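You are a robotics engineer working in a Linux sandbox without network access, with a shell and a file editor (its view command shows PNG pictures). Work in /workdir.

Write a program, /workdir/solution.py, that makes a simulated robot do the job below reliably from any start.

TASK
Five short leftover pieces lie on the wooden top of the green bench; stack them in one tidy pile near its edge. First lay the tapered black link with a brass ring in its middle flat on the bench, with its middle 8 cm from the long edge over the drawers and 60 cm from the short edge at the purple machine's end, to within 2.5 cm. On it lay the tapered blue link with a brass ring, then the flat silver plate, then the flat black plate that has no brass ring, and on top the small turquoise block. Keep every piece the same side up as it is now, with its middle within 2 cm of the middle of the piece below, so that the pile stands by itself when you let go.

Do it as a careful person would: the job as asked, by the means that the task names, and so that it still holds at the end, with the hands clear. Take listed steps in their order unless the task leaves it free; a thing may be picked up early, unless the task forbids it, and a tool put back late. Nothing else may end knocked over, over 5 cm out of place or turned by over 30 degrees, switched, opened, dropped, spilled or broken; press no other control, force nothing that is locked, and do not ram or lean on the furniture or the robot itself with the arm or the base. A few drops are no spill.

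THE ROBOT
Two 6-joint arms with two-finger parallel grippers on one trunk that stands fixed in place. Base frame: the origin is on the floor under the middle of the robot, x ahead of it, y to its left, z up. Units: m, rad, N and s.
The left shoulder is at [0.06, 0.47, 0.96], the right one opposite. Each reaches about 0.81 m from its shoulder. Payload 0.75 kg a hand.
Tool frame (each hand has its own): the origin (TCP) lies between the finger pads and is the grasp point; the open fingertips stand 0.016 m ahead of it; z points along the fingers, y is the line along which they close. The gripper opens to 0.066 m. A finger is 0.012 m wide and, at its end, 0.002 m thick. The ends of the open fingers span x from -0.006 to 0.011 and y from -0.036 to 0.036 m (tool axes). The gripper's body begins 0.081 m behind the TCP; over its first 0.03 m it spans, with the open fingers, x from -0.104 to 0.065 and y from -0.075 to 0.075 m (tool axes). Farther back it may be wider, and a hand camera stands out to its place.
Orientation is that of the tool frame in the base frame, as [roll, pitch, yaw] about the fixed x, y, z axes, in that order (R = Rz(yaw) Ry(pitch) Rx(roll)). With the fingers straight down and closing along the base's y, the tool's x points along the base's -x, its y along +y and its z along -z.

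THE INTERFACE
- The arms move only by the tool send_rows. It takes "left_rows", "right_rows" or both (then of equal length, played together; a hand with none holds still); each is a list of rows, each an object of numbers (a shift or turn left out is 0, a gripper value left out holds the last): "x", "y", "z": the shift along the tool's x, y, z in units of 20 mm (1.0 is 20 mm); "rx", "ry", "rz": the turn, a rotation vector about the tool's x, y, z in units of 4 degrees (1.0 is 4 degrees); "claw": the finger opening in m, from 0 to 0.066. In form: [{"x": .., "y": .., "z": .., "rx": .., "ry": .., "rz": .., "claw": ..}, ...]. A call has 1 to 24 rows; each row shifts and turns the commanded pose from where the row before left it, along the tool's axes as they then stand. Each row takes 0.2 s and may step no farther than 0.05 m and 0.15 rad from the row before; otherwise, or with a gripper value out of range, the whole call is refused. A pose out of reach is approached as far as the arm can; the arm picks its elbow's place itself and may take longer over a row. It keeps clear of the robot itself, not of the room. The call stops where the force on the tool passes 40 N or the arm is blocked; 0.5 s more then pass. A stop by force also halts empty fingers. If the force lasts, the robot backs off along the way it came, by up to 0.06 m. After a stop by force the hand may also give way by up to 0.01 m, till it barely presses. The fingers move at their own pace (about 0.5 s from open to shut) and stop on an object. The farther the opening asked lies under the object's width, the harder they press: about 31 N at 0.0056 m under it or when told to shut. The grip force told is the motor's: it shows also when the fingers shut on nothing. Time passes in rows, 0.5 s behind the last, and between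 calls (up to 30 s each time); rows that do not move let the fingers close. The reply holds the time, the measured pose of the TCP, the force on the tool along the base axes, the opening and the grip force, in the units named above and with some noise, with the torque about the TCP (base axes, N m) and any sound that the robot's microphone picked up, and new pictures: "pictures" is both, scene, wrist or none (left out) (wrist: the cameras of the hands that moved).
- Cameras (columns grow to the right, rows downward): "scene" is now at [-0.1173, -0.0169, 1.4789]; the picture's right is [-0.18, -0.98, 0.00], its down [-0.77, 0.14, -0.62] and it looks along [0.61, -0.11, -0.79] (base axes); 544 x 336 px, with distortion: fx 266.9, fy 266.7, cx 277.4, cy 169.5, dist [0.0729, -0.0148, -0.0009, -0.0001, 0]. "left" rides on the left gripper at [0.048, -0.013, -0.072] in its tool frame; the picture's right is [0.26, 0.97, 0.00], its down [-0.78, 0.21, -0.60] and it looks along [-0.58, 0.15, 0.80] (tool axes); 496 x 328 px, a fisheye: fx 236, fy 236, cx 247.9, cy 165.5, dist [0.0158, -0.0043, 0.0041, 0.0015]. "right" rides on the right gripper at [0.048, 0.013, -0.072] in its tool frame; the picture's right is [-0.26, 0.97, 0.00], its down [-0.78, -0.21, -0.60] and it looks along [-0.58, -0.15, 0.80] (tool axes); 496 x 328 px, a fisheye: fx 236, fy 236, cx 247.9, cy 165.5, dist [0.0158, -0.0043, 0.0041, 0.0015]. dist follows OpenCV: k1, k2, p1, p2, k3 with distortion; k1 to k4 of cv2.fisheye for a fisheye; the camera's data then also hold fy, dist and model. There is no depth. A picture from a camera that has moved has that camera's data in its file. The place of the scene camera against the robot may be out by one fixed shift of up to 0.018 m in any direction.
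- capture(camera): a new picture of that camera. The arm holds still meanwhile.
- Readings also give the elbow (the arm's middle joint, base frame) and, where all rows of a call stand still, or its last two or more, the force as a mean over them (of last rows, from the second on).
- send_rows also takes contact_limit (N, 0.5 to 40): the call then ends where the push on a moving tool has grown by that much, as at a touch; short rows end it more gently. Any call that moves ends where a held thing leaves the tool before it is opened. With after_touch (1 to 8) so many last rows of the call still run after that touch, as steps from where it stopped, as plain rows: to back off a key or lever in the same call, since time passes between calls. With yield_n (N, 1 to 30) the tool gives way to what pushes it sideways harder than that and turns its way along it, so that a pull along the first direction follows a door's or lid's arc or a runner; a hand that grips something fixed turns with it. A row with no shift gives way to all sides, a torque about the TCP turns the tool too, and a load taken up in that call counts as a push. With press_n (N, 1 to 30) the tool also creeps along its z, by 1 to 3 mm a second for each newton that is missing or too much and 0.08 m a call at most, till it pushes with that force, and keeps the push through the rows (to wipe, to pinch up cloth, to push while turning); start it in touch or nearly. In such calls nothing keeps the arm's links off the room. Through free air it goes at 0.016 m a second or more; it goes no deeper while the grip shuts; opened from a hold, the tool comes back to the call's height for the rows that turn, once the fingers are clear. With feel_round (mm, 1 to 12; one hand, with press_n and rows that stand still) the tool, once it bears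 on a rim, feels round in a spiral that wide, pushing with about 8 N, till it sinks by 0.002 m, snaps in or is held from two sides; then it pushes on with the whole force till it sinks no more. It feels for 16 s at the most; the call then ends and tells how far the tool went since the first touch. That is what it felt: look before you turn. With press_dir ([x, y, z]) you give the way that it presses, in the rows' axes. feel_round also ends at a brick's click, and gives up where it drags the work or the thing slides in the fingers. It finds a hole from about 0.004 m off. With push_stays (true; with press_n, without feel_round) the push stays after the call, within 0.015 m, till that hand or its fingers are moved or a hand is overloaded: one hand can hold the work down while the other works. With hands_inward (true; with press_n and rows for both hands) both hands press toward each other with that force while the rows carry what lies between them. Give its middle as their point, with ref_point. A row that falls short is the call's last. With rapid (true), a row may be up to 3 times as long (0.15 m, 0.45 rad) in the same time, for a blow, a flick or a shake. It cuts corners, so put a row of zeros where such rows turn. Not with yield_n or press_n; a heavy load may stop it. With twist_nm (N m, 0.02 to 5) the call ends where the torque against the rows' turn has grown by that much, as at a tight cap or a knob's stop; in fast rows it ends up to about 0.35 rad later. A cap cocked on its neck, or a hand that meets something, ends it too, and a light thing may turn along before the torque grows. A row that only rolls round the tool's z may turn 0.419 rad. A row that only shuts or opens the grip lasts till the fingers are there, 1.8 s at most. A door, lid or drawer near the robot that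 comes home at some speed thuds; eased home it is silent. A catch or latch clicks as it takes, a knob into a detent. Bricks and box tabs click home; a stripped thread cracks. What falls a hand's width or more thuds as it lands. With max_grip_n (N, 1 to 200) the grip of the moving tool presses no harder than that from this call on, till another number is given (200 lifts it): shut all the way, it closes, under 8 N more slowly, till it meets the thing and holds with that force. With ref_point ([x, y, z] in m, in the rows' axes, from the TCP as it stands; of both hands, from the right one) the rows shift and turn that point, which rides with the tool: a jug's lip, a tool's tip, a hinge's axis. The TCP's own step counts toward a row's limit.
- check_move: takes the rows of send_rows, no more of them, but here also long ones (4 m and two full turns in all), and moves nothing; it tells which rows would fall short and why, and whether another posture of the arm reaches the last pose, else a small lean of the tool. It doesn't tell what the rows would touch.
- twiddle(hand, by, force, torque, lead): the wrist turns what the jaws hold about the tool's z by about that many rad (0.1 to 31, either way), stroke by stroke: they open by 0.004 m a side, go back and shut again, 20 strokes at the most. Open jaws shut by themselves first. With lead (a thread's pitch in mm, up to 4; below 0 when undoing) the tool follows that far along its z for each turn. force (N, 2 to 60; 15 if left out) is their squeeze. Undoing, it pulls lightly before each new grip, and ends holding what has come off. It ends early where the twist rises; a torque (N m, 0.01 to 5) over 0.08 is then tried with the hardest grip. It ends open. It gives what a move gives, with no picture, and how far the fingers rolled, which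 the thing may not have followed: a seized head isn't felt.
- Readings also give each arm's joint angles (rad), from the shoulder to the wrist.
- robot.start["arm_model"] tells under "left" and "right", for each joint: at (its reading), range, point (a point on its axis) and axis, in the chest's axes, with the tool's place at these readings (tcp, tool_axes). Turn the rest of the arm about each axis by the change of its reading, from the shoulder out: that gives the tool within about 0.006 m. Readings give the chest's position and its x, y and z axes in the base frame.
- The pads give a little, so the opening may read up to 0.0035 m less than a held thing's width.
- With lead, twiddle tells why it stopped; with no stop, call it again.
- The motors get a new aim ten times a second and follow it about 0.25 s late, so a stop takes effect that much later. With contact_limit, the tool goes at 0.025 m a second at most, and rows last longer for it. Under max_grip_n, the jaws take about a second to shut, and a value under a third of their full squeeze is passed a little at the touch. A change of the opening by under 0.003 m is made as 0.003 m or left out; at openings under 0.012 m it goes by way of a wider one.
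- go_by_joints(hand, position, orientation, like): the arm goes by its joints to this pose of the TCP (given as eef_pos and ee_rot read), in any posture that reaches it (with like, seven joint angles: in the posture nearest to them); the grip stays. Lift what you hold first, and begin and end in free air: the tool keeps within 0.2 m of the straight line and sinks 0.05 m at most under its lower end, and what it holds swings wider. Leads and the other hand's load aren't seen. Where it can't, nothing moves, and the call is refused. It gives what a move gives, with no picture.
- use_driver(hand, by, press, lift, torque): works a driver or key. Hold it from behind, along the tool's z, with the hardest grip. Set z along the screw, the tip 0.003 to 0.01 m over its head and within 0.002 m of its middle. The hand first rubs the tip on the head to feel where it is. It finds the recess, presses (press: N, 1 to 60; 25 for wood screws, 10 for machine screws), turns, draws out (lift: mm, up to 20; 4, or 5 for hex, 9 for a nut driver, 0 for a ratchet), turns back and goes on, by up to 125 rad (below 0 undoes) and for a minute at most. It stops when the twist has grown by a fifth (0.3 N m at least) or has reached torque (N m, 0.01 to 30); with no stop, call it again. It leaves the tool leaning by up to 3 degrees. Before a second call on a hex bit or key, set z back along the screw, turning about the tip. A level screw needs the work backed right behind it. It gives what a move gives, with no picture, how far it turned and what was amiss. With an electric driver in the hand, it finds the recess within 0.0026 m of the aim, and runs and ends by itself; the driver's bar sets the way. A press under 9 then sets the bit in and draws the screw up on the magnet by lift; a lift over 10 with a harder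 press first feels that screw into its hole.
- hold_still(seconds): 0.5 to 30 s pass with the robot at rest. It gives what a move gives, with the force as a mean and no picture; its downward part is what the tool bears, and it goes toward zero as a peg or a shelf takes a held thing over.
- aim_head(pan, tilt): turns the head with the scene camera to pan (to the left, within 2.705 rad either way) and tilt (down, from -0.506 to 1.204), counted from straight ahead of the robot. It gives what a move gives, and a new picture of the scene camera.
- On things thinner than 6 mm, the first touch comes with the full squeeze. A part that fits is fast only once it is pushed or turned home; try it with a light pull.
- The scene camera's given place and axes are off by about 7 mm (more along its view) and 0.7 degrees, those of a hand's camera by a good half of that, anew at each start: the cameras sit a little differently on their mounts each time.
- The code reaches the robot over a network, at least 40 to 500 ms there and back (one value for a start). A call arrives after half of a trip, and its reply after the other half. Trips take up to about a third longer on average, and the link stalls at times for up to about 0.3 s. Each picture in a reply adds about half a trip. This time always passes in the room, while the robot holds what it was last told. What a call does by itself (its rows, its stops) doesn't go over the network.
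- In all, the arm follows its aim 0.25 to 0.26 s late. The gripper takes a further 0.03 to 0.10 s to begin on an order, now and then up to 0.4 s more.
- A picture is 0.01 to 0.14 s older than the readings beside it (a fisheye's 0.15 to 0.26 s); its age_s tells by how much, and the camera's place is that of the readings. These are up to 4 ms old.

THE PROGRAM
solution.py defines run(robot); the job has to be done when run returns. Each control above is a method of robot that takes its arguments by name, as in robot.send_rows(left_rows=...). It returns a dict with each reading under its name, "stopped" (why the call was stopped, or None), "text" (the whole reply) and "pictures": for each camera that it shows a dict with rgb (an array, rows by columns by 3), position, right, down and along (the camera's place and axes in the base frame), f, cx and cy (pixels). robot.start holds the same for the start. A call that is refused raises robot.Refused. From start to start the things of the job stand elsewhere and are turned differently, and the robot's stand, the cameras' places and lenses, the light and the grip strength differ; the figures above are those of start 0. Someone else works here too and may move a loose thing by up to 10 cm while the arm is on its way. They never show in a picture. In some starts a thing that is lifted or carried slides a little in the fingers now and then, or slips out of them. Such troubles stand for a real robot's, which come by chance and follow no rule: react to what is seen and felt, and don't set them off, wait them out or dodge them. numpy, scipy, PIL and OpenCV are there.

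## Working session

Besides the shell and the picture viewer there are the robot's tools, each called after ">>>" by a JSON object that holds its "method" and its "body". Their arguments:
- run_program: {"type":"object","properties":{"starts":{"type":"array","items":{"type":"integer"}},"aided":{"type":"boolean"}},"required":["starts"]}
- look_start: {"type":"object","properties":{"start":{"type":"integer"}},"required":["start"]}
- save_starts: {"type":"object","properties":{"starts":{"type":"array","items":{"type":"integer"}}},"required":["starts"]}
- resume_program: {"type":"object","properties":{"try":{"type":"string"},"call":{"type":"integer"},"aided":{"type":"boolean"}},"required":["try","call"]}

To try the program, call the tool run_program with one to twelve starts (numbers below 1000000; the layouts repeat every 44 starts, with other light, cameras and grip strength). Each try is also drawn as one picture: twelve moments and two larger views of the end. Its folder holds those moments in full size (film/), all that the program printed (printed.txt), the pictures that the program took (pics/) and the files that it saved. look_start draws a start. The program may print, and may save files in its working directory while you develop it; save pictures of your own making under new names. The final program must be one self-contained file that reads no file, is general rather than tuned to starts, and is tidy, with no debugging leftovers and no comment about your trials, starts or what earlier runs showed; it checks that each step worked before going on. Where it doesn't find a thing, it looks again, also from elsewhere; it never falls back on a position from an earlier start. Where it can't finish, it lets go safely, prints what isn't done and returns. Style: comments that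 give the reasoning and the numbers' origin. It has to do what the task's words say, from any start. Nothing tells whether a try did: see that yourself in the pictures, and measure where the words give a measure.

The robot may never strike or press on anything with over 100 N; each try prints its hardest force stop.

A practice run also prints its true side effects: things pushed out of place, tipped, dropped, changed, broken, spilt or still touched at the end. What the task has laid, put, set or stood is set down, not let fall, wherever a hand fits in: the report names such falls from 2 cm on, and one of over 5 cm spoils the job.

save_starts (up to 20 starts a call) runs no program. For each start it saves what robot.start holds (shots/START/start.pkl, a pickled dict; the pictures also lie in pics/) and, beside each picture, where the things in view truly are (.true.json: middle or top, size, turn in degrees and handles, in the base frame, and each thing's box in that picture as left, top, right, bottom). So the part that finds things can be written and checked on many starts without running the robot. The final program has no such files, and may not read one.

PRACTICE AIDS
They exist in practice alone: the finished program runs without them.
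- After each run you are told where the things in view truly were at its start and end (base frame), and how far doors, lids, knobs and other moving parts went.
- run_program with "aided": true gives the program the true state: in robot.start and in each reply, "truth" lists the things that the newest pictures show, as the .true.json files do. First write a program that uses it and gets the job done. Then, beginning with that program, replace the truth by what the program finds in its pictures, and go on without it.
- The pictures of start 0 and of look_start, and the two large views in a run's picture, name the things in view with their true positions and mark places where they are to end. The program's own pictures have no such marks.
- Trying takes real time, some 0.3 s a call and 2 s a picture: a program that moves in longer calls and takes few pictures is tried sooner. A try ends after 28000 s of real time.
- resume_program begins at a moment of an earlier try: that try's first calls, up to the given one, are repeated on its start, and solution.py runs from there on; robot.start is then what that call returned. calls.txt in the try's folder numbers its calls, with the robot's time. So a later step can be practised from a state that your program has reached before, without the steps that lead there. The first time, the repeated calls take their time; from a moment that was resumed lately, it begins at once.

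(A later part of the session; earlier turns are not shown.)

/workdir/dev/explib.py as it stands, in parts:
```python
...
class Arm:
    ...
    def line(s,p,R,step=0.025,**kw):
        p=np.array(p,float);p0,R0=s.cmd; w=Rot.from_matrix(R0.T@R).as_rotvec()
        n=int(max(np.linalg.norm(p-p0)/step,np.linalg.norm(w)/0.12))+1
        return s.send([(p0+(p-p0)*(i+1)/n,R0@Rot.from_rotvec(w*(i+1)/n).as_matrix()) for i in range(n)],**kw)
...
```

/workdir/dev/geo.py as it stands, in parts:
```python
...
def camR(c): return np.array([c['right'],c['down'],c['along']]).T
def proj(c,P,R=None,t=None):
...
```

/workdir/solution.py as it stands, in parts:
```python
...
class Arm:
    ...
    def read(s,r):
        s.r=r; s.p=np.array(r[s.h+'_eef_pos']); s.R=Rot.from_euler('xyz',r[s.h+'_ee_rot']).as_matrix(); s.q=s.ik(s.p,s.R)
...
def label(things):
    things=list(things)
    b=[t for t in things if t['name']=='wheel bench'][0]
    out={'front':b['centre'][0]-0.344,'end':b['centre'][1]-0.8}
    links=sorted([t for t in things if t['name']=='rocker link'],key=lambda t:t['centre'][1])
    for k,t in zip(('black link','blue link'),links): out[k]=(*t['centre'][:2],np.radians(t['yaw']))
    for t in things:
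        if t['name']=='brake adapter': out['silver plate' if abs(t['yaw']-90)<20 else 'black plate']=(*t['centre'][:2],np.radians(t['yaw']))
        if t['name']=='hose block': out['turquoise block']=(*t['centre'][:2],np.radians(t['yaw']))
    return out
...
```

View /workdir/pics/a.png

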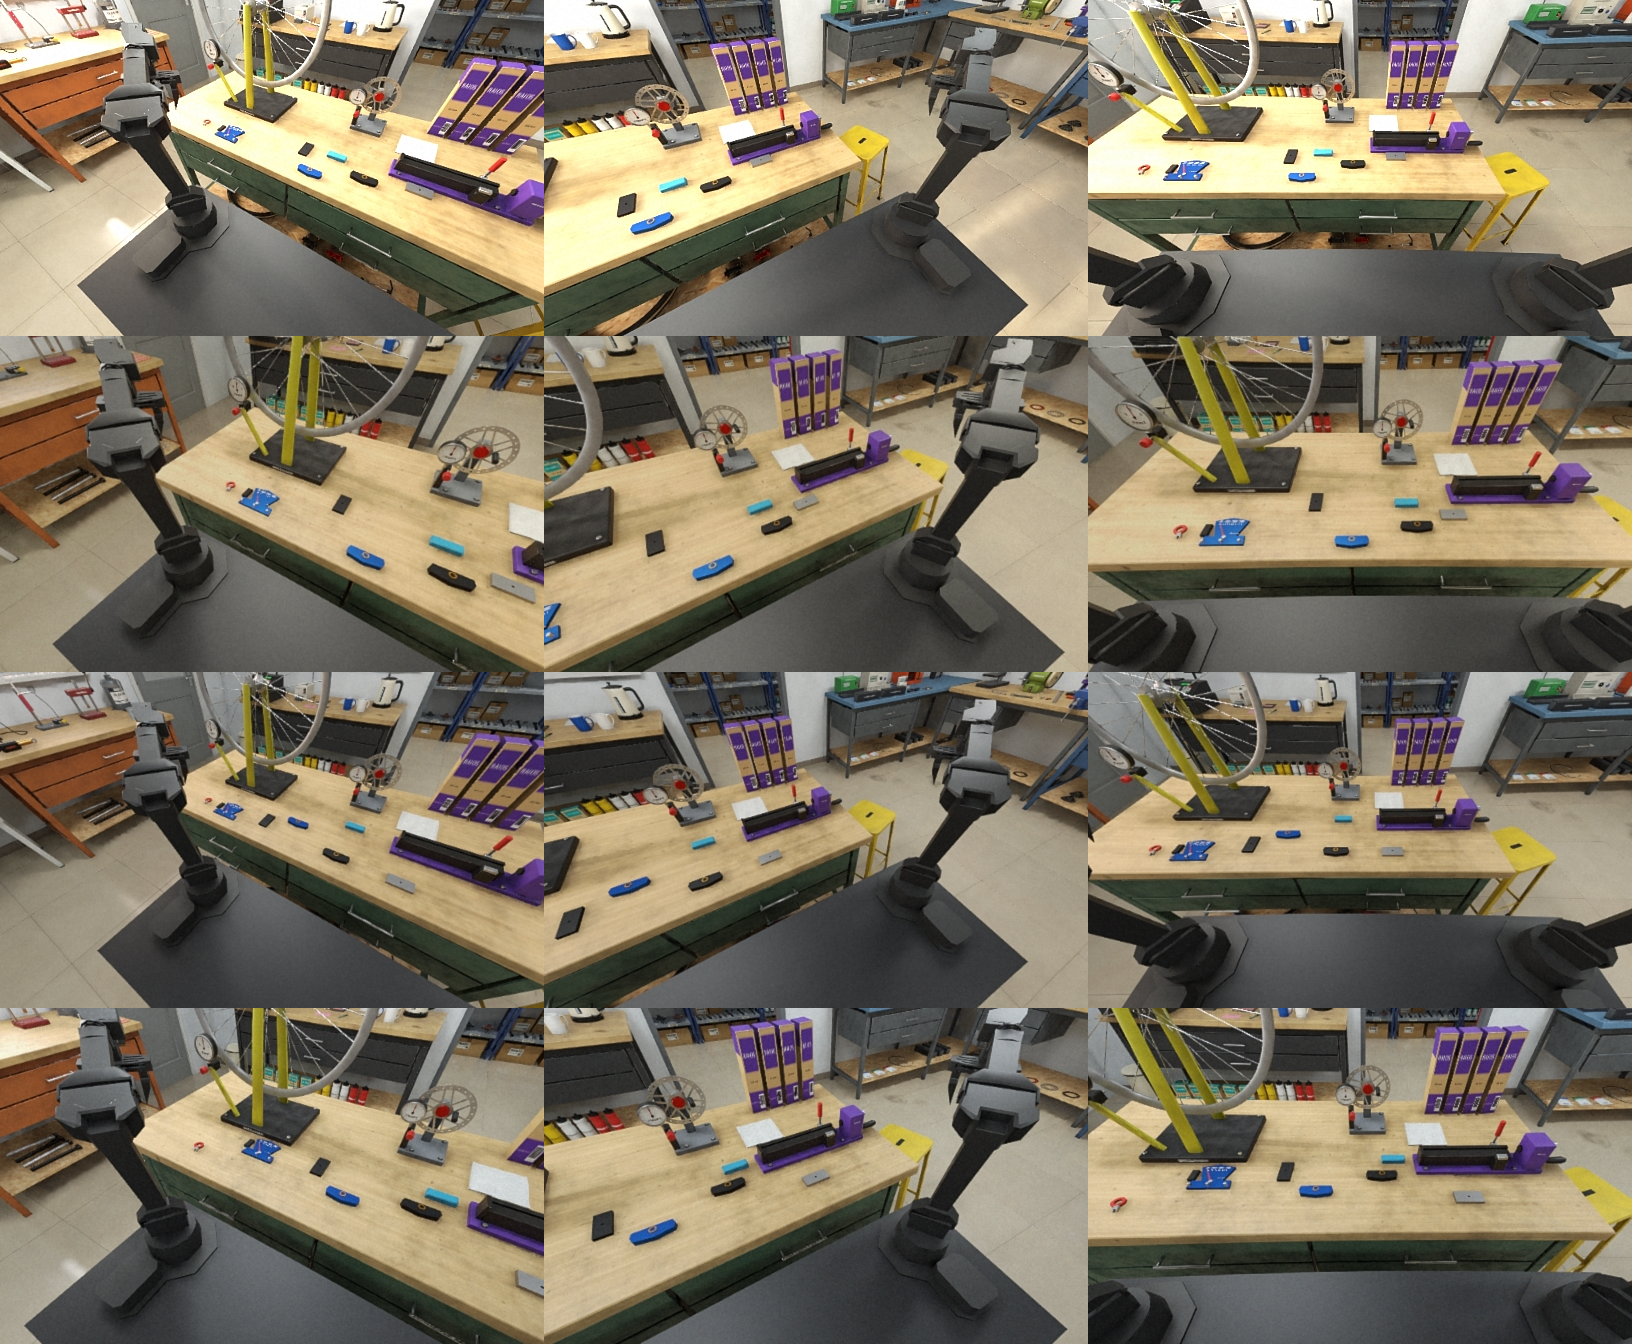

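```bash
cd /workdir; python3 - <<'E'
import pickle,cv2,numpy as np
L=pickle.load(open('runs/003_start0/log.pkl','rb'))
rs=[r for r in L if 'left' in r.get('pictures',{})]
out=[]
for i in (11,14):
    im=rs[i]['pictures']['left']['rgb']; print(rs[i]['left_opening'])
    im=(255*(im/255.)**0.5).astype(np.uint8)[80:]
    im=cv2.resize(im,None,fx=3,fy=3,interpolation=cv2.INTER_CUBIC)
    for x in range(0,496,50): cv2.line(im,(x*3+1,0),(x*3+1,15),(255,0,0)); cv2.putText(im,str(x),(x*3+3,28),0,0.5,(255,0,0))
    for y in range(100,328,50): cv2.line(im,(0,(y-80)*3+1),(15,(y-80)*3+1),(255,0,0)); cv2.putText(im,str(y),(18,(y-80)*3+5),0,0.5,(255,0,0))
    out.append(im)
cv2.imwrite('pics/a.png',np.vstack(out)[...,::-1])
E
```

```text
0.0661
0.0301
```

View /workdir/pics/a.png

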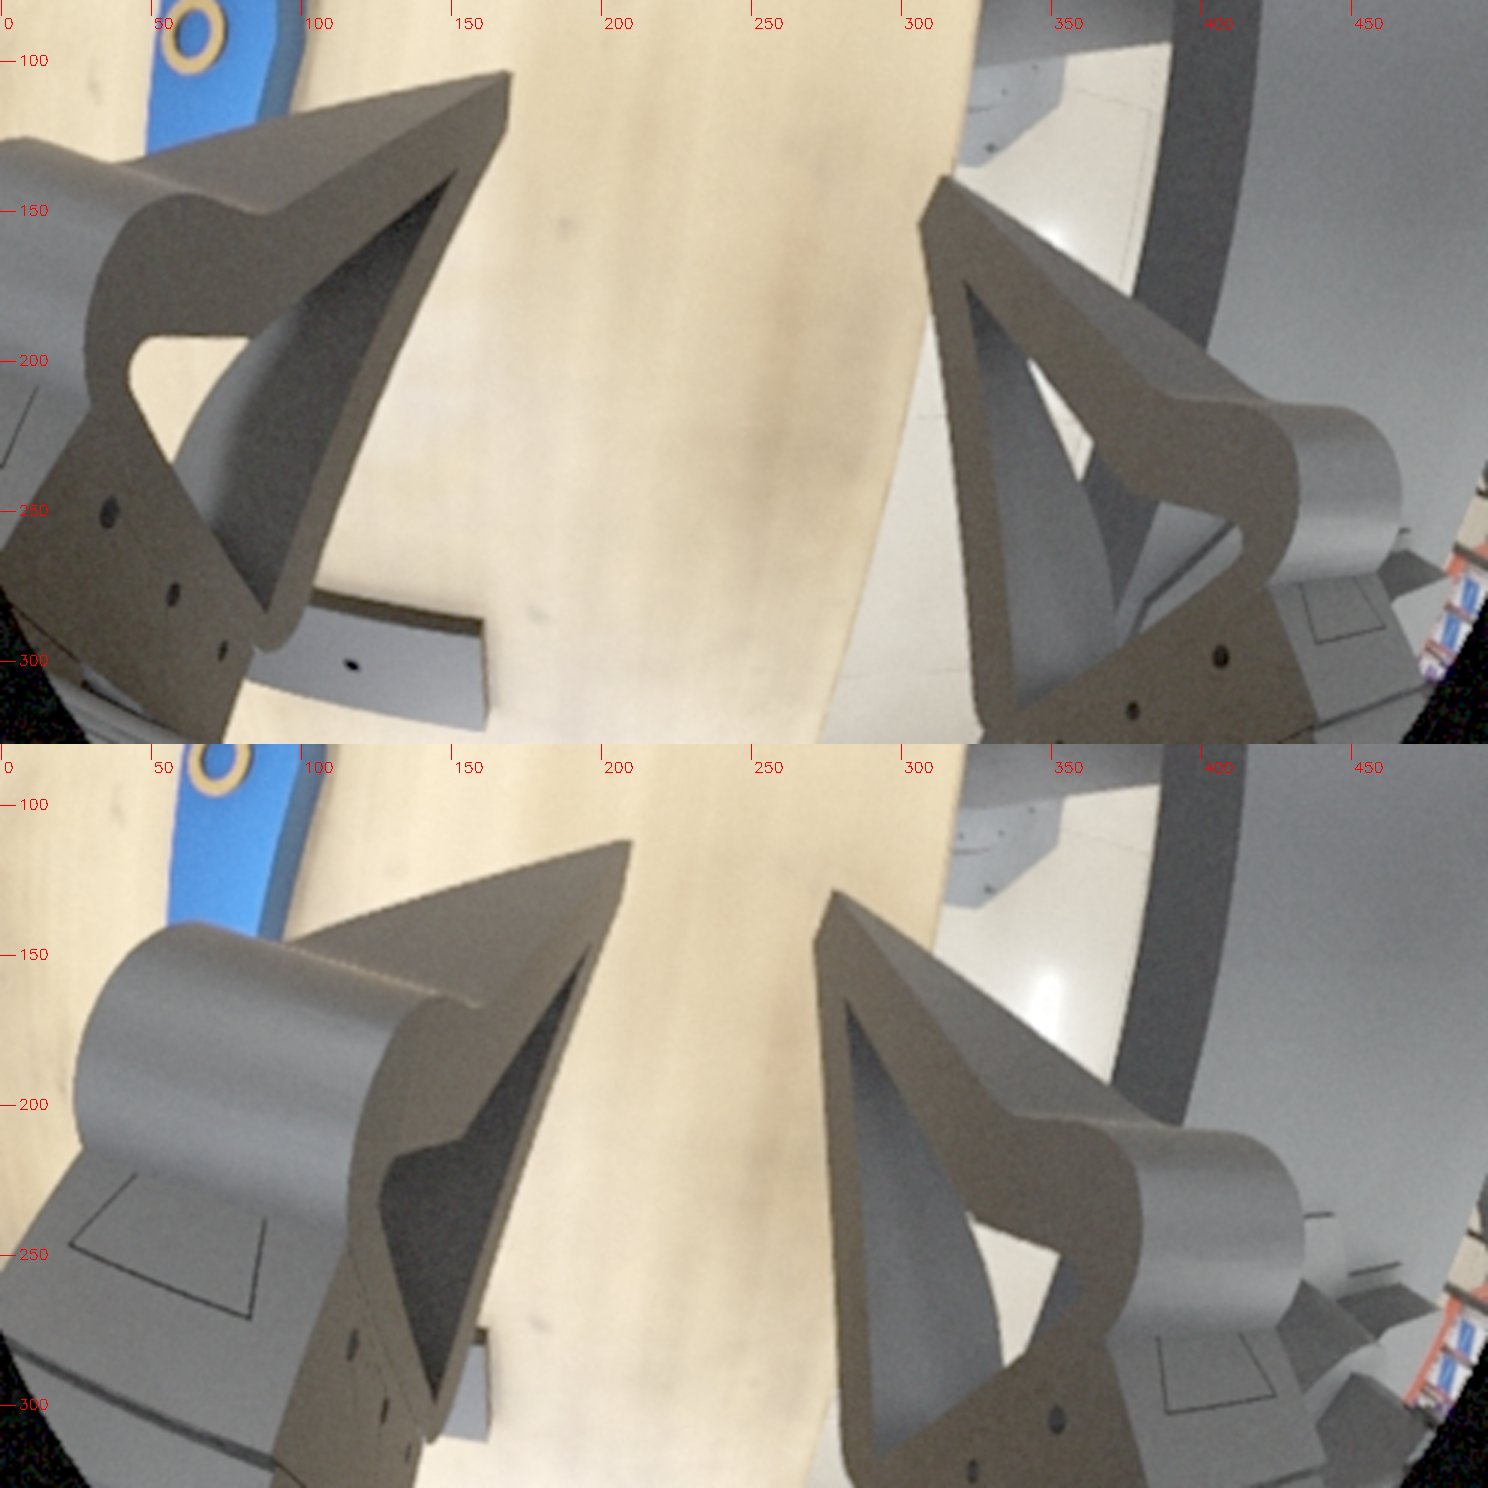

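```bash
cd /workdir; cat > dev/a6.py <<'E'
import pickle,sys; sys.path.insert(0,'dev')
from geo import *
from scipy.optimize import least_squares
np.set_printoptions(precision=1,suppress=True)
L=pickle.load(open('runs/003_start0/log.pkl','rb'))
r=[r for r in L if 'left' in r.get('pictures',{})][11]; c=r['pictures']['left']
Rt=Rot.from_euler('xyz',r['left_ee_rot']).as_matrix(); R=Rt.T@camR(c); t=Rt.T@(c['position']-r['left_eef_pos']); print(t*1e3,R.T.round(4).tolist())
P={'-A':((511,72),(632,97)),'-B':((506,130),(622,154)),'-C':((268,213),(480,263)),'-D':((285,648),(435,698)),'-E':((92,407),(349,491)),'-K':((185,195),(435,252)),
'+A':((942,175),(833,145)),'+B':((919,222),(814,198)),'+C':((1165,395),(1010,369)),'+D':((978,725),(845,716)),'+E':((1268,585),(1106,589)),'+Eo':((1377,574),(1276,583)),'+F':((1268,401),(1172,381)),'+Ko':((1400,480),(1303,480)),'+G':((1320,722),(1146,735))}
for k,(a,b) in P.items():
    sg=1 if k[0]=='+' else -1
    uv=(np.array([a,b])-1)/3+[0,80]
    f=least_squares(lambda x:(proj(c,x+np.array([[0,sg*.0661/2,0],[0,sg*.0301/2,0]]),R,t)-uv).ravel(),[0,0,0])
    print(k,f.x*1e3,f.fun)
E
python3 dev/a6.py
```

```text
[ 48.2 -12.5 -72.1] [[0.2559, 0.9667, 0.0007], [-0.7751, 0.2055, -0.5975], [-0.5778, 0.1523, 0.8019]]
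-A [ 5.1 -2.7 20.3] [-0.  0.  0. -0.]
-B [-4.4 -2.5 20.1] [ 0. -0. -0.  0.]
-C [ 14.8  -8.4 -33.2] [-0.1  0.2  0.  -0.2]
-D [-32.  -10.4 -50.8] [-0.3  1.   0.2 -1. ]
-E [ 15.  -10.1 -54. ] [ 0.3 -0.8 -0.2  0.7]
-K [ 22.   -8.8 -41.6] [ 0.1 -0.3 -0.1  0.3]
+A [ 4.8 -2.7 20.4] [ 0.1 -0.2 -0.1  0.2]
+B [-5.1 -2.3 21.4] [-0.   0.2  0.  -0.2]
+C [ 15.1   3.5 -33.7] [-0.  0.  0. -0.]
+D [-30.9   5.4 -48.1] [-0.1 -2.  -0.   1.8]
+E [ 15.1   5.4 -54. ] [-0.1 -0.9  0.   0.8]
+Eo [ 14.6  25.2 -54. ] [-0.1 -0.6  0.   0.5]
+F [ 11.2  29.7 -26.9] [ 0.1 -0.6 -0.1  0.5]
+Ko [ 21.8  24.3 -48.7] [-0.   0.7  0.  -0.6]
+G [ 14.9   5.4 -65. ] [-1.6 -5.2  0.8  4.3]
```

```bash
cd /workdir
mkdir -p src; cat > src/10_geometry.py <<'E'
import itertools

import cv2
import numpy as np
from scipy.spatial import ConvexHull
from scipy.spatial.transform import Rotation

MM, DEG = 1e-3, np.pi / 180
UP = np.array([0.0, 0.0, 1.0])


def rot_x(a):
    c, s = np.cos(a), np.sin(a)
    return np.array([[1, 0, 0], [0, c, -s], [0, s, c]])


def rot_y(a):
    c, s = np.cos(a), np.sin(a)
    return np.array([[c, 0, s], [0, 1, 0], [-s, 0, c]])


def rot_z(a):
    c, s = np.cos(a), np.sin(a)
    return np.array([[c, -s, 0], [s, c, 0], [0, 0, 1]])


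def rot_exp(vector):
    return Rotation.from_rotvec(vector).as_matrix()


def rot_log(matrix):
    return Rotation.from_matrix(matrix).as_rotvec()


def wrap(angle, period=2 * np.pi):
    return (angle + period / 2) % period - period / 2


def ramp(value, zero, one):
    """Soft threshold: 0 at `zero`, 1 at `one`."""
    return np.clip((value - zero) / (one - zero), 0, 1)


class Pose:
    """Rigid transform; `a @ b` chains two of them and `a(points)` applies one."""

    def __init__(self, p=(0, 0, 0), R=None):
        self.p = np.array(p, float)
        self.R = np.eye(3) if R is None else R

    def __matmul__(self, other):
        return Pose(self(other.p), self.R @ other.R)

    def __call__(self, points):
        return np.asarray(points) @ self.R.T + self.p

    def inverse(self):
        return Pose(-self.p @ self.R, self.R.T)

    def shifted(self, by):
        return Pose(self.p + by, self.R)

    def nudged(self, by):
        """Shifted by by[:3] and turned about its own origin by by[3:], in the outer axes."""
        return Pose(self.p + by[:3], rot_exp(by[3:]) @ self.R)

    def minus(self, other):
        """The nudge that takes `other` to this pose."""
        return np.r_[self.p - other.p, rot_log(self.R @ other.R.T)]

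    @property
    def yaw(self):
        return np.arctan2(self.R[1, 0], self.R[0, 0])


class Solid:
    """Convex shape: its bounding planes, and points along its edges with the two faces there."""

    def __init__(self, corners_mm, step_mm=4.0):
        self.corners = np.array(corners_mm, float) * MM
        self.size = np.ptp(self.corners, axis=0)
        hull = ConvexHull(self.corners)
        self.planes = np.unique(hull.equations.round(6), axis=0)
        rows = []
        for i, j in ((i, j) for i, near in enumerate(hull.neighbors) for j in near if i < j):
            n1, n2 = hull.equations[[i, j], :3]
            if n1 @ n2 < 0.995:
                a, b = self.corners[np.intersect1d(hull.simplices[i], hull.simplices[j])]
                count = round(np.linalg.norm(b - a) / MM / step_mm)
                rows += [(a + (b - a) * (k + 0.5) / count, (b - a) / count, n1, n2)
                         for k in range(count)]
        self.points, self.steps, self.face1, self.face2 = np.array(rows).transpose(1, 0, 2)

    def hides(self, eye, points, margin):
        """Whether the solid, grown by margin, lies between the eye and each point."""
        start = self.planes[:, :3] @ eye + self.planes[:, 3] - margin
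        rate = (points - eye) @ self.planes[:, :3].T + 1e-12
        crossing = -start / rate
        enter = np.where(rate < 0, crossing, 0).max(-1)
        leave = np.where(rate > 0, crossing, 1).min(-1)
        return np.maximum(enter, 0) < np.minimum(leave, 1)

    def distance(self, points):
        """Distance of points outside the solid (a lower bound), negative inside."""
        return (points @ self.planes[:, :3].T + self.planes[:, 3]).max(-1)


def box(xs, ys, zs):
    return list(itertools.product(xs, ys, zs))


def prism(outline, zs):
    return [(x, y, z) for x, y in outline for z in zs]
E
cat > dev/vis0.py <<'E'
exec(open('/workdir/src/10_geometry.py').read())
class Body:
    def __init__(s,solid,pose,sigma):
        s.solid,s.pose=solid,pose; s.cov=np.diag(np.square(sigma))
class View:
    def __init__(s,pic):
        s.rgb=pic['rgb'].astype(np.float32); s.smooth=cv2.GaussianBlur(s.rgb,(0,0),0.7)
        s.f=np.array([pic['f'],pic['fy']]); s.c=np.array([pic['cx'],pic['cy']]); s.dist=pic['dist']; s.fisheye=pic['model']=='fisheye'
        u,_,v=np.linalg.svd(np.array([pic['right'],pic['down'],pic['along']]).T)
        s.told=Pose(pic['position'],u@v)
    def pixels(s,X):
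        d=s.dist; x,y,z=np.moveaxis(X,-1,0)
        if s.fisheye:
            r=np.hypot(x,y)+1e-12; th=np.arctan2(r,z); t2=th*th
            k=th*(1+t2*(d[0]+t2*(d[1]+t2*(d[2]+t2*d[3]))))/r
            u,v=x*k,y*k; ok=th<1.07
        else:
            zz=np.maximum(z,1e-3); a,b=x/zz,y/zz; r2=a*a+b*b; k=1+r2*(d[0]+r2*(d[1]+r2*d[4]))
            u=a*k+2*d[2]*a*b+d[3]*(r2+2*a*a); v=b*k+d[2]*(r2+2*b*b)+2*d[3]*a*b; ok=r2<3
        uv=np.stack([u,v],-1)*s.f+s.c
        h,w=s.rgb.shape[:2]
        return uv,ok&(uv>2).all(-1)&(uv<[w-3,h-3]).all(-1)
    def sample(s,im,uv):
        uv=uv.astype(np.float32); return cv2.remap(im,uv[...,0],uv[...,1],cv2.INTER_LINEAR,borderMode=cv2.BORDER_REPLICATE)
    def edge_offsets(s,uv,normal,reach):
        t=np.arange(-np.ceil(reach.max())-1,np.ceil(reach.max())+1.1,0.5)
        tang=normal[:,::-1]*[1,-1]
        prof=sum(s.sample(s.smooth,uv[:,None]+t[:,None]*normal[:,None]+k*tang[:,None]) for k in(-1.2,0,1.2))/3
        g=np.linalg.norm(prof[:,2:]-prof[:,:-2],axis=-1); t=t[1:-1]
        a,b,c=g[:,:-2],g[:,1:-1],g[:,2:]; t=t[1:-1]
        score=np.where((b>=a)&(b>c)&(b>5)&(np.abs(t)<=reach[:,None]),np.sqrt(b)*np.exp(-(t/reach[:,None])**2),0)
        i=score.argmax(1); k=np.arange(len(i)); a,b,c=a[k,i],b[k,i],c[k,i]
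        return t[i]+0.25*(a-c)/np.minimum(a-2*b+c,-1e-6),np.where(score[k,i]>0,b,0)
def contour(view,cam,body,occ):
    S=body.solid; eye=body.pose.inverse()(cam.p); to=eye-S.points; to/=np.linalg.norm(to,axis=1)[:,None]
    f1,f2=(to*S.face1).sum(1),(to*S.face2).sum(1)
    sil=f1*f2<0
    keep=sil|((np.minimum(f1,f2)>0.15)&((S.face1*S.face2).sum(1)<0.3))
    P=body.pose(S.points[keep]); inv=cam.inverse()
    uv,ok=view.pixels(inv(P)); d=view.pixels(inv(P+S.steps[keep]@body.pose.R.T*0.1))[0]-uv
    for sol,pose,m in occ:
        if sol is S and pose is body.pose: continue
        q=pose.inverse(); ok&=~sol.hides(q(cam.p),q(P),m)
    L=np.linalg.norm(d,axis=1); n=d[:,::-1]*[1,-1]/L[:,None]
    G=np.stack([((view.pixels(inv(P+e*1e-5))[0]-uv)*n).sum(1)/1e-5 for e in np.eye(3)],1)
    return P[ok],uv[ok],n[ok],G[ok],np.minimum(L[ok]*10/5,1),sil[keep][ok]
def fit(view,cam,bodies,occ,reaches=(8,6,4,3,2,2,1.5,1.5)):
    allb=[cam]+bodies; prior=[b.pose for b in allb]; N=6*len(allb)
    info=np.zeros((N,N))
    for i,b in enumerate(allb): info[6*i:6*i+6,6*i:6*i+6]=np.linalg.inv(b.cov)
    for reach in reaches:
        Js=[];rs=[];ws=[];own=[];dbg=[]
        for i,b in enumerate(bodies,1):
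            P,uv,n,G,w,sil=contour(view,cam.pose,b,occ(cam.pose))
            if not len(P): continue
            t,g=view.edge_offsets(uv,n,np.full(len(P),float(reach)))
            J=np.zeros((len(P),N)); J[:,:6]=-np.c_[G,np.cross(P-cam.pose.p,G)]; J[:,6*i:6*i+6]=np.c_[G,np.cross(P-b.pose.p,G)]
            Js.append(J);rs.append(t);ws.append(w*ramp(g,4,15));own.append(np.full(len(P),i));dbg.append((b,P,uv,n,t,g,sil))
        if not Js: return None
        J,r,w,own=map(np.concatenate,(Js,rs,ws,own)); off=np.concatenate([b.pose.minus(p) for b,p in zip(allb,prior)]); x=np.zeros(N)
        for k in range(3):
            W=w/(1+((r-J@x)/(0.35*reach))**2)/max(0.7,reach/3)**2
            H=info+J.T@(J*W[:,None]); x=np.linalg.solve(H,J.T@(W*r)-info@off)
        for i,b in enumerate(allb): b.pose=b.pose.nudged(x[6*i:6*i+6])
    good=(np.abs(r-J@x)<1)&(w>0)
    return dict(cov=np.linalg.inv(H),good=[(good[own==i].sum(),(own==i).sum()) for i in range(1,len(allb))],dbg=dbg,rms=np.sqrt(np.mean((r-J@x)[good]**2)),score=(w*np.exp(-(r-J@x)**2/0.5)).sum())
LINK=Solid(prism([(-45,-18),(45,-18),(50,-4),(45,10),(0,18),(-45,10),(-50,-4)],(0,16)))
PLATE=Solid(box((-40,40),(-20,20),(0,10)))
BLOCK=Solid(prism([(-39,-15),(39,-15),(39,15),(-39,15)],(3,17))+prism([(-36,-12),(36,-12),(36,12),(-36,12)],(0,20)))
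BENCH=Solid(box((0,650),(0,1600),(-40,0)),15)
BLADE=[(5,0,16),(-5,0,16),(5,2,16),(-5,2,16),(15,6,-38),(15,27,-38),(-31,8,-54),(-31,27,-54)]
KNUCKLE=box((-31,25),(6,28),(-44,-58))+box((-31,15),(6,28),(-36,-90))
FING={sg:[Solid(np.array(c)*[1,sg,1]) for c in(BLADE,KNUCKLE)] for sg in(1,-1)}
SH={'black link':LINK,'blue link':LINK,'silver plate':PLATE,'black plate':PLATE,'turquoise block':BLOCK}
def toolpose(r,h): return Pose(r[h+'_eef_pos'],Rotation.from_euler('xyz',r[h+'_ee_rot']).as_matrix())
def draw(view,res,z=2):
    im=cv2.resize(view.rgb.astype(np.uint8),None,fx=z,fy=z,interpolation=cv2.INTER_CUBIC)
    for b,P,uv,n,t,g,sil in res['dbg']:
        for u,tt,gg in zip(uv,t,g): cv2.circle(im,tuple(((u+.5)*z-.5).round().astype(int)),1,(0,255,0) if gg>0 and abs(tt)<1 else (255,0,0),-1)
    return im
E
cat > dev/a7.py <<'E'
exec(open('dev/vis0.py').read())
import pickle,glob,sys
np.set_printoptions(precision=1,suppress=True,linewidth=170)
rng=np.random.default_rng(0); OUT=[]; ims=[]
for f in sorted(glob.glob('runs/004_start*/log.pkl')):
    LOG=pickle.load(open(f,'rb')); L=LOG[0]['L']; mount={}; last={}
    for e in LOG:
        h=e['h']
        if not h or h not in e['r'].get('pictures',{}): continue
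        v=View(e['r']['pictures'][h]); T=toolpose(e['r'],h); op=e['r'][h+'_opening']
        # mount
        nom=T.inverse()@v.told
        if h not in mount:
            best=None
            for k in range(12):
                cam=Body(None,nom.shifted(rng.normal(0,.003,3)*(k>0)),[.005]*3+[1e-5]*3)
                r=fit(v,cam,[Body(FING[sg][0],Pose([0,sg*op/2,0]),[1e-6]*6) for sg in(1,-1)],lambda c:[(FING[sg][1],Pose([0,sg*op/2,0]),.002) for sg in(1,-1)],(15,10,6,4,3,2,2))
                if best is None or r['score']>best[0]: best=(r['score'],cam.pose,r)
            mount[h]=best[1]; print(f,h,'mount',(best[1].p-nom.p)*1e3,best[2]['good'])
            if len(ims)<1: ims.append(draw(v,best[2]))
        M=mount[h]
        def run(p0,reaches):
            cam=Body(None,p0,[.01]*3+[.07]*3)
            bs=[Body(SH[k],Pose([*L[k][:2],.9],rot_z(L[k][2])),[3e-4,3e-4,1e-6,1e-6,1e-6,1e-4]) for k in SH]+[Body(BENCH,Pose([L['front'],L['end'],.9]),[1e-6]*6)]
            occ=lambda c:[(s,c@M.inverse()@Pose([0,sg*op/2,0]),.002) for sg in(1,-1) for s in FING[sg]]+[(b.solid,b.pose,0) for b in bs[:5]]
            r=fit(v,cam,bs,occ,reaches); return r['score'],cam.pose,r
        c=[]
        if h in last: c.append(run(T@last[h]@M,(10,8,6,4,3,2,2)))
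        for k in range(10 if h in last and c[0][0]<0.7*sum(g[1] for g in c[0][2]['good'])*.6 else 0 if h in last else 14):
            c.append(run(T.nudged(np.r_[rng.normal(0,.003,3),rng.normal(0,.035,3)]*(k>0))@M,(16,12,10,8,6,4,3,2,2)))
        sc,p,r=max(c,key=lambda x:x[0]); sc,p,r=run(p,(3,2,1.5,1.5))
        true=p@M.inverse(); last[h]=T.inverse()@true
        d=true.minus(T); print('  ',h[0],e['tag'][:8].ljust(8),'q',np.degrees(e['q']).round(0),'dp',d[:3]*1e3,'dr',d[3:]/DEG,'tool',T.R.T@d[3:]/DEG,'sd',np.sqrt(np.diag(r['cov'])[3:6])/DEG,sum(g[0] for g in r['good']),sum(g[1] for g in r['good']),'%.2f'%r['rms'],flush=True)
        OUT.append(dict(f=f,h=h,e=e,cam=p,M=M,L=L,T=T.__dict__,cov=r['cov'][:6,:6]))
        if len(ims)<4 and len(OUT)%3==0: ims.append(draw(v,r))
for o in OUT: o['cam']=o['cam'].__dict__; o['M']=o['M'].__dict__
pickle.dump(OUT,open('dev/gt.pkl','wb'))
cv2.imwrite('pics/a.png',np.vstack([np.hstack(ims[:2]),np.hstack(ims[2:4])])[...,::-1])
E
time python3 dev/a7.py > dev/a7.txt; head -48 dev/a7.txt; grep mount dev/a7.txt
```

```text
runs/004_start0/log.pkl left mount [ 0.5  2.7 -6. ] [(np.int64(36), np.int64(39)), (np.int64(31), np.int64(37))]
   l blue lin q [ -27.   50.   29.    0.  102. -117.] dp [-2.8 -0.5  5.6] dr [ 3.   1.  -2.4] tool [-1.  -3.1  2.4] sd [0.1 0.1 0.1] 222 226 0.29
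   l blue lin q [ -27.   50.   41.    0.   91. -117.] dp [ 0.3 -2.9  6. ] dr [ 3.2  0.8 -3. ] tool [-0.8 -3.3  2.9] sd [0.1 0.1 0.1] 187 197 0.29
   l black pl q [-9. 28. 64.  0. 88. -9.] dp [-4.3  1.1 10.2] dr [ 2.9  2.1 -3.1] tool [-2.9  2.1  3. ] sd [0.1 0.1 0.1] 152 156 0.23
   l black pl q [-9. 30. 71.  0. 79. -9.] dp [-1.5  0.4  2.9] dr [ 3.2  2.5 -3.3] tool [-3.2  2.5  3.3] sd [0.1 0.1 0.1] 93 93 0.26
   l goal     q [ -45.   47.   40.  -21.   74. -133.] dp [-0.4  3.2  2.7] dr [ 0.9  0.1 -2.6] tool [-1.3 -1.   2.2] sd [0.2 0.5 0.1] 88 117 0.37
   l goal     q [ -45.   47.   48.  -23.   65. -129.] dp [-0.4 -2.3  2.1] dr [ 2.8 -1.  -3.7] tool [-0.9 -2.8  3.7] sd [0.1 0.3 0.1] 86 87 0.15
runs/004_start0/log.pkl right mount [-5.1 -1.3 -1.4] [(np.int64(31), np.int64(37)), (np.int64(34), np.int64(40))]
   r silver p q [ 36.  31.  60.   0.  90. -53.] dp [-2.5 -1.6  5. ] dr [ 1.  -2.1 -1.6] tool [ 2.1 -1.   1.6] sd [0.1 0.3 0.1] 394 456 0.36
   r silver p q [ 37.  32.  67.  -0.  81. -53.] dp [ 0.2 -0.2  1.8] dr [ 1.  -1.4 -1.5] tool [ 1.4 -1.1  1.5] sd [0.1 0.2 0.1] 311 338 0.38
   r goal     q [ 45.  47.  39.  21.  74. 133.] dp [-0.5  4.2  7.1] dr [ 1.  -1.  -2.8] tool [-2.2  1.1  1.9] sd [0.2 0.4 0.1] 114 127 0.33
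   r goal     q [ 45.  47.  48.  23.  65. 129.] dp [1.1 7.2 8.7] dr [ 0.8 -1.1 -2.7] tool [-2.3  0.8  1.8] sd [0.2 0.4 0.1] 62 73 0.28
runs/004_start1/log.pkl left mount [ 1.3 -1.7  2.9] [(np.int64(37), np.int64(40)), (np.int64(36), np.int64(39))]
   l black li q [ -61.   50.   35.  -14.   71. -150.] dp [ 0.8 -2.7  7. ] dr [ 1.7  1.5 -2.4] tool [-2.5 -1.7  1.4] sd [1.5 1.  0.2] 75 84 0.39
   l black li q [ -61.   50.   44.  -15.   61. -147.] dp [1.8 1.9 9.2] dr [-2.3 -0.2 -2.3] tool [-1.   2.3  2.2] sd [1.  0.7 0.2] 74 78 0.22
   l blue lin q [ -46.   19.   76.   -0.   85. -136.] dp [-3.5  0.8  9.1] dr [-1.6  2.4 -2.3] tool [-2.4  1.6  2.3] sd [0.1 0.2 0.1] 139 156 0.27
   l blue lin q [ -46.   21.   84.   -0.   75. -136.] dp [-0.1 -2.3  6.6] dr [-1.8  3.1 -2. ] tool [-3.1  1.8  2. ] sd [0.4 0.6 0.1] 99 104 0.26
   l black pl q [-20.  51.  28.  -0. 103. 159.] dp [-0.   2.3  6.4] dr [-2.1  1.  -3.2] tool [-2.  -1.   3.2] sd [0.1 0.1 0.1] 240 253 0.31
   l black pl q [-20.  51.  39.   0.  92. 159.] dp [3.3 0.6 7.7] dr [-2.2  1.  -2.7] tool [-2.1 -1.   2.8] sd [0.1 0.1 0.1] 205 210 0.29
   l goal     q [ -51.   45.   40.  -12.   80. -141.] dp [-1.   4.4  9.9] dr [-1.4  1.9 -2.7] tool [-2.7  1.4  2. ] sd [0.2 0.7 0.1] 156 169 0.29
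   l goal     q [ -51.   45.   49.  -13.   71. -139.] dp [ 2.  -3.5 14.4] dr [ 1.4  0.7 -3.1] tool [-1.7 -1.4  2.7] sd [0.3 0.6 0.2] 112 144 0.31
runs/004_start1/log.pkl right mount [ 1.5  2.2 -8.2] [(np.int64(23), np.int64(36)), (np.int64(36), np.int64(39))]
   r black li q [ 56.  29.  63.  -0.  89. -34.] dp [ -1.4 -13.5  10. ] dr [ 0.1  4.  -6.2] tool [-4.1 -0.1  6.1] sd [0.1 0.1 0. ] 345 382 0.28
   r black li q [ 56.  30.  70.  -0.  80. -34.] dp [ 0.5 -9.9  7.8] dr [-0.1  4.  -6.6] tool [-4.1  0.1  6.5] sd [0.1 0.1 0. ] 261 285 0.29
   r silver p q [ 27.  35.  53.   0.  92. -63.] dp [ -4.3 -10.2   8.2] dr [ 1.5  4.3 -6.1] tool [-4.3 -1.6  6.1] sd [0.1 0.2 0.1] 248 253 0.33
   r silver p q [ 27.  36.  61.   0.  83. -63.] dp [-0.1 -8.   6.7] dr [ 1.6  4.4 -6.4] tool [-4.4 -1.6  6.4] sd [0.1 0.2 0.1] 197 210 0.38
   r goal     q [ 51.  45.  41.  12.  80. 141.] dp [ 8.7 -3.   1. ] dr [-5.3 -2.4 -2.2] tool [-3.  -5.3  1.4] sd [1.5 1.1 0.8] 37 157 0.36
   r goal     q [ 51.  45.  49.  13.  71. 139.] dp [ 3.  -4.3  8.8] dr [ 0.1  6.  -5.3] tool [3.9 0.1 7. ] sd [0.5 0.6 0.4] 102 108 0.23
runs/004_start10/log.pkl left mount [0.9 1.1 8.3] [(np.int64(24), np.int64(41)), (np.int64(29), np.int64(41))]
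   l black li q [ -46.   34.   56.   -0.   91. -136.] dp [-6.4 -6.7 11.3] dr [-1.1 -2.5  0.4] tool [ 2.5  1.1 -0.4] sd [0.1 0.1 0.1] 275 292 0.29
   l black li q [ -46.   35.   63.   -0.   82. -136.] dp [ -3.5 -11.9   9.4] dr [-1.2 -3.   0.3] tool [ 3.   1.2 -0.3] sd [0.1 0.1 0.1] 209 265 0.46
   l blue lin q [ -18.   27.   65.   -0.   88. -108.] dp [-4.8 -4.8  8.3] dr [ 0.6 -2.8  0.4] tool [ 2.8 -0.6 -0.4] sd [0.1 0.2 0.1] 208 209 0.27
   l blue lin q [ -18.   28.   73.   -0.   79. -108.] dp [-0.1 -6.6  8.1] dr [ 0.5 -2.4  0. ] tool [ 2.4 -0.5 -0. ] sd [0.1 0.1 0.1] 174 178 0.25
   l black pl q [-1. 13. 84.  0. 83. -1.] dp [-5.3  0.8 10.4] dr [ 1.7 -1.2  0. ] tool [-1.7 -1.2 -0.1] sd [0.1 0.1 0.1] 182 189 0.23
   l black pl q [-1. 15. 91.  0. 74. -1.] dp [-1.9  0.4  7.1] dr [ 1.6 -1.6 -0.1] tool [-1.6 -1.6  0.1] sd [0.1 0.1 0.1] 135 145 0.19
   l goal     q [ -49.   38.   49.    0.   94. -139.] dp [-6.8 -9.9  9. ] dr [ 0.3 -2.5  0.3] tool [ 2.5 -0.3 -0.4] sd [0.1 0.2 0.1] 206 326 0.37
   l goal     q [ -49.   39.   57.    0.   84. -139.] dp [ -3.9 -11.8   9.3] dr [-1.5 -3.   0.4] tool [ 3.   1.5 -0.5] sd [0.1 0.1 0.1] 220 278 0.49
runs/004_start10/log.pkl right mount [0.6 0.6 0.6] [(np.int64(26), np.int64(38)), (np.int64(31), np.int64(40))]
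   r silver p q [ 49.  43.  41.   0.  97. -40.] dp [ 0.9 -8.3  5.8] dr [-0.9  0.7 -1.1] tool [-0.7  0.9  1.1] sd [0.1 0.1 0.1] 321 351 0.30
   r silver p q [ 49.  43.  50.  -0.  88. -40.] dp [ 2.5 -5.5  4.2] dr [-0.9  0.9 -0.9] tool [-0.9  0.9  0.9] sd [0.1 0.3 0.1] 186 191 0.29
   r goal     q [ 54.  54.  31.  25.  64. 139.] dp [-0.4 -3.8  6.4] dr [-0.8  0.3 -0.7] tool [-0.2 -0.8  0.8] sd [0.2 0.2 0.1] 141 160 0.31
   r goal     q [ 54.  55.  40.  27.  56. 135.] dp [-0.9  4.2  4.6] dr [-3.2 -1.3 -0.6] tool [-1.4 -3.1 -0.3] sd [0.3 0.2 0.1] 80 93 0.28
runs/004_start11/log.pkl left mount [ 1.6 -0.2 -5.6] [(np.int64(22), np.int64(40)), (np.int64(32), np.int64(37))]
   l black li q [ -63.   52.   34.  -20.   59. -148.] dp [ 7.8  5.5 -1.2] dr [ 2.7  4.6 -1.6] tool [-4.5 -2.7 -1.7] sd [0.5 0.5 0.2] 105 131 0.24
   l black li q [ -63.   53.   43.  -22.   51. -145.] dp [3.8 4.6 0.4] dr [ 2.3  2.4 -1.3] tool [-2.6 -2.3 -0.5] sd [0.3 0.3 0.1] 136 141 0.35
   l blue lin q [ -50.   25.   69.   -0.   87. -140.] dp [-1.7  7.2  8.3] dr [ 1.7  3.2 -0.4] tool [-3.2 -1.7  0.3] sd [0.1 0.2 0.1] 175 177 0.28
   l blue lin q [ -50.   26.   76.   -0.   78. -140.] dp [2.1 4.3 4. ] dr [ 1.7  3.7 -0.1] tool [-3.7 -1.7  0.1] sd [0.1 0.2 0.1] 146 149 0.19
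   l black pl q [-45.  45.  39.   7.  90. 135.] dp [1.5 9.7 4. ] dr [ 1.   3.5 -0.3] tool [ 0.9 -3.5  0.6] sd [0.2 0.1 0.1] 203 225 0.24
runs/004_start0/log.pkl left mount [ 0.5  2.7 -6. ] [(np.int64(36), np.int64(39)), (np.int64(31), np.int64(37))]
runs/004_start0/log.pkl right mount [-5.1 -1.3 -1.4] [(np.int64(31), np.int64(37)), (np.int64(34), np.int64(40))]
runs/004_start1/log.pkl left mount [ 1.3 -1.7  2.9] [(np.int64(37), np.int64(40)), (np.int64(36), np.int64(39))]
runs/004_start1/log.pkl right mount [ 1.5  2.2 -8.2] [(np.int64(23), np.int64(36)), (np.int64(36), np.int64(39))]
runs/004_start10/log.pkl left mount [0.9 1.1 8.3] [(np.int64(24), np.int64(41)), (np.int64(29), np.int64(41))]
runs/004_start10/log.pkl right mount [0.6 0.6 0.6] [(np.int64(26), np.int64(38)), (np.int64(31), np.int64(40))]
runs/004_start11/log.pkl left mount [ 1.6 -0.2 -5.6] [(np.int64(22), np.int64(40)), (np.int64(32), np.int64(37))]
runs/004_start11/log.pkl right mount [-9.5 -1.   5. ] [(np.int64(20), np.int64(37)), (np.int64(37), np.int64(40))]
runs/004_start13/log.pkl left mount [ 4.1  1.7 -6.4] [(np.int64(35), np.int64(40)), (np.int64(31), np.int64(38))]
runs/004_start13/log.pkl right mount [-2.9  3.5 -3.2] [(np.int64(31), np.int64(37)), (np.int64(39), np.int64(40))]
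runs/004_start17/log.pkl left mount [-3.4  1.2  3.3] [(np.int64(29), np.int64(40)), (np.int64(29), np.int64(38))]
runs/004_start17/log.pkl right mount [ 1.1  4.5 -8.3] [(np.int64(24), np.int64(36)), (np.int64(37), np.int64(39))]
runs/004_start5/log.pkl left mount [ 3.3  0.  -8.6] [(np.int64(36), np.int64(39)), (np.int64(27), np.int64(37))]
runs/004_start5/log.pkl right mount [ 1.4 -0.2 -6.1] [(np.int64(27), np.int64(37)), (np.int64(38), np.int64(40))]
runs/004_start7/log.pkl left mount [-6.2  1.2 -1.9] [(np.int64(35), np.int64(39)), (np.int64(33), np.int64(37))]
runs/004_start7/log.pkl right mount [-5.8 -0.3  1. ] [(np.int64(19), np.int64(37)), (np.int64(36), np.int64(40))]
runs/004_start9/log.pkl left mount [-3.9  1.8 -0.5] [(np.int64(37), np.int64(40)), (np.int64(32), np.int64(37))]
runs/004_start9/log.pkl right mount [-1.5  0.4  2.3] [(np.int64(25), np.int64(38)), (np.int64(36), np.int64(40))]
real	0m41.345s
user	0m41.118s
sys	0m0.320s
```

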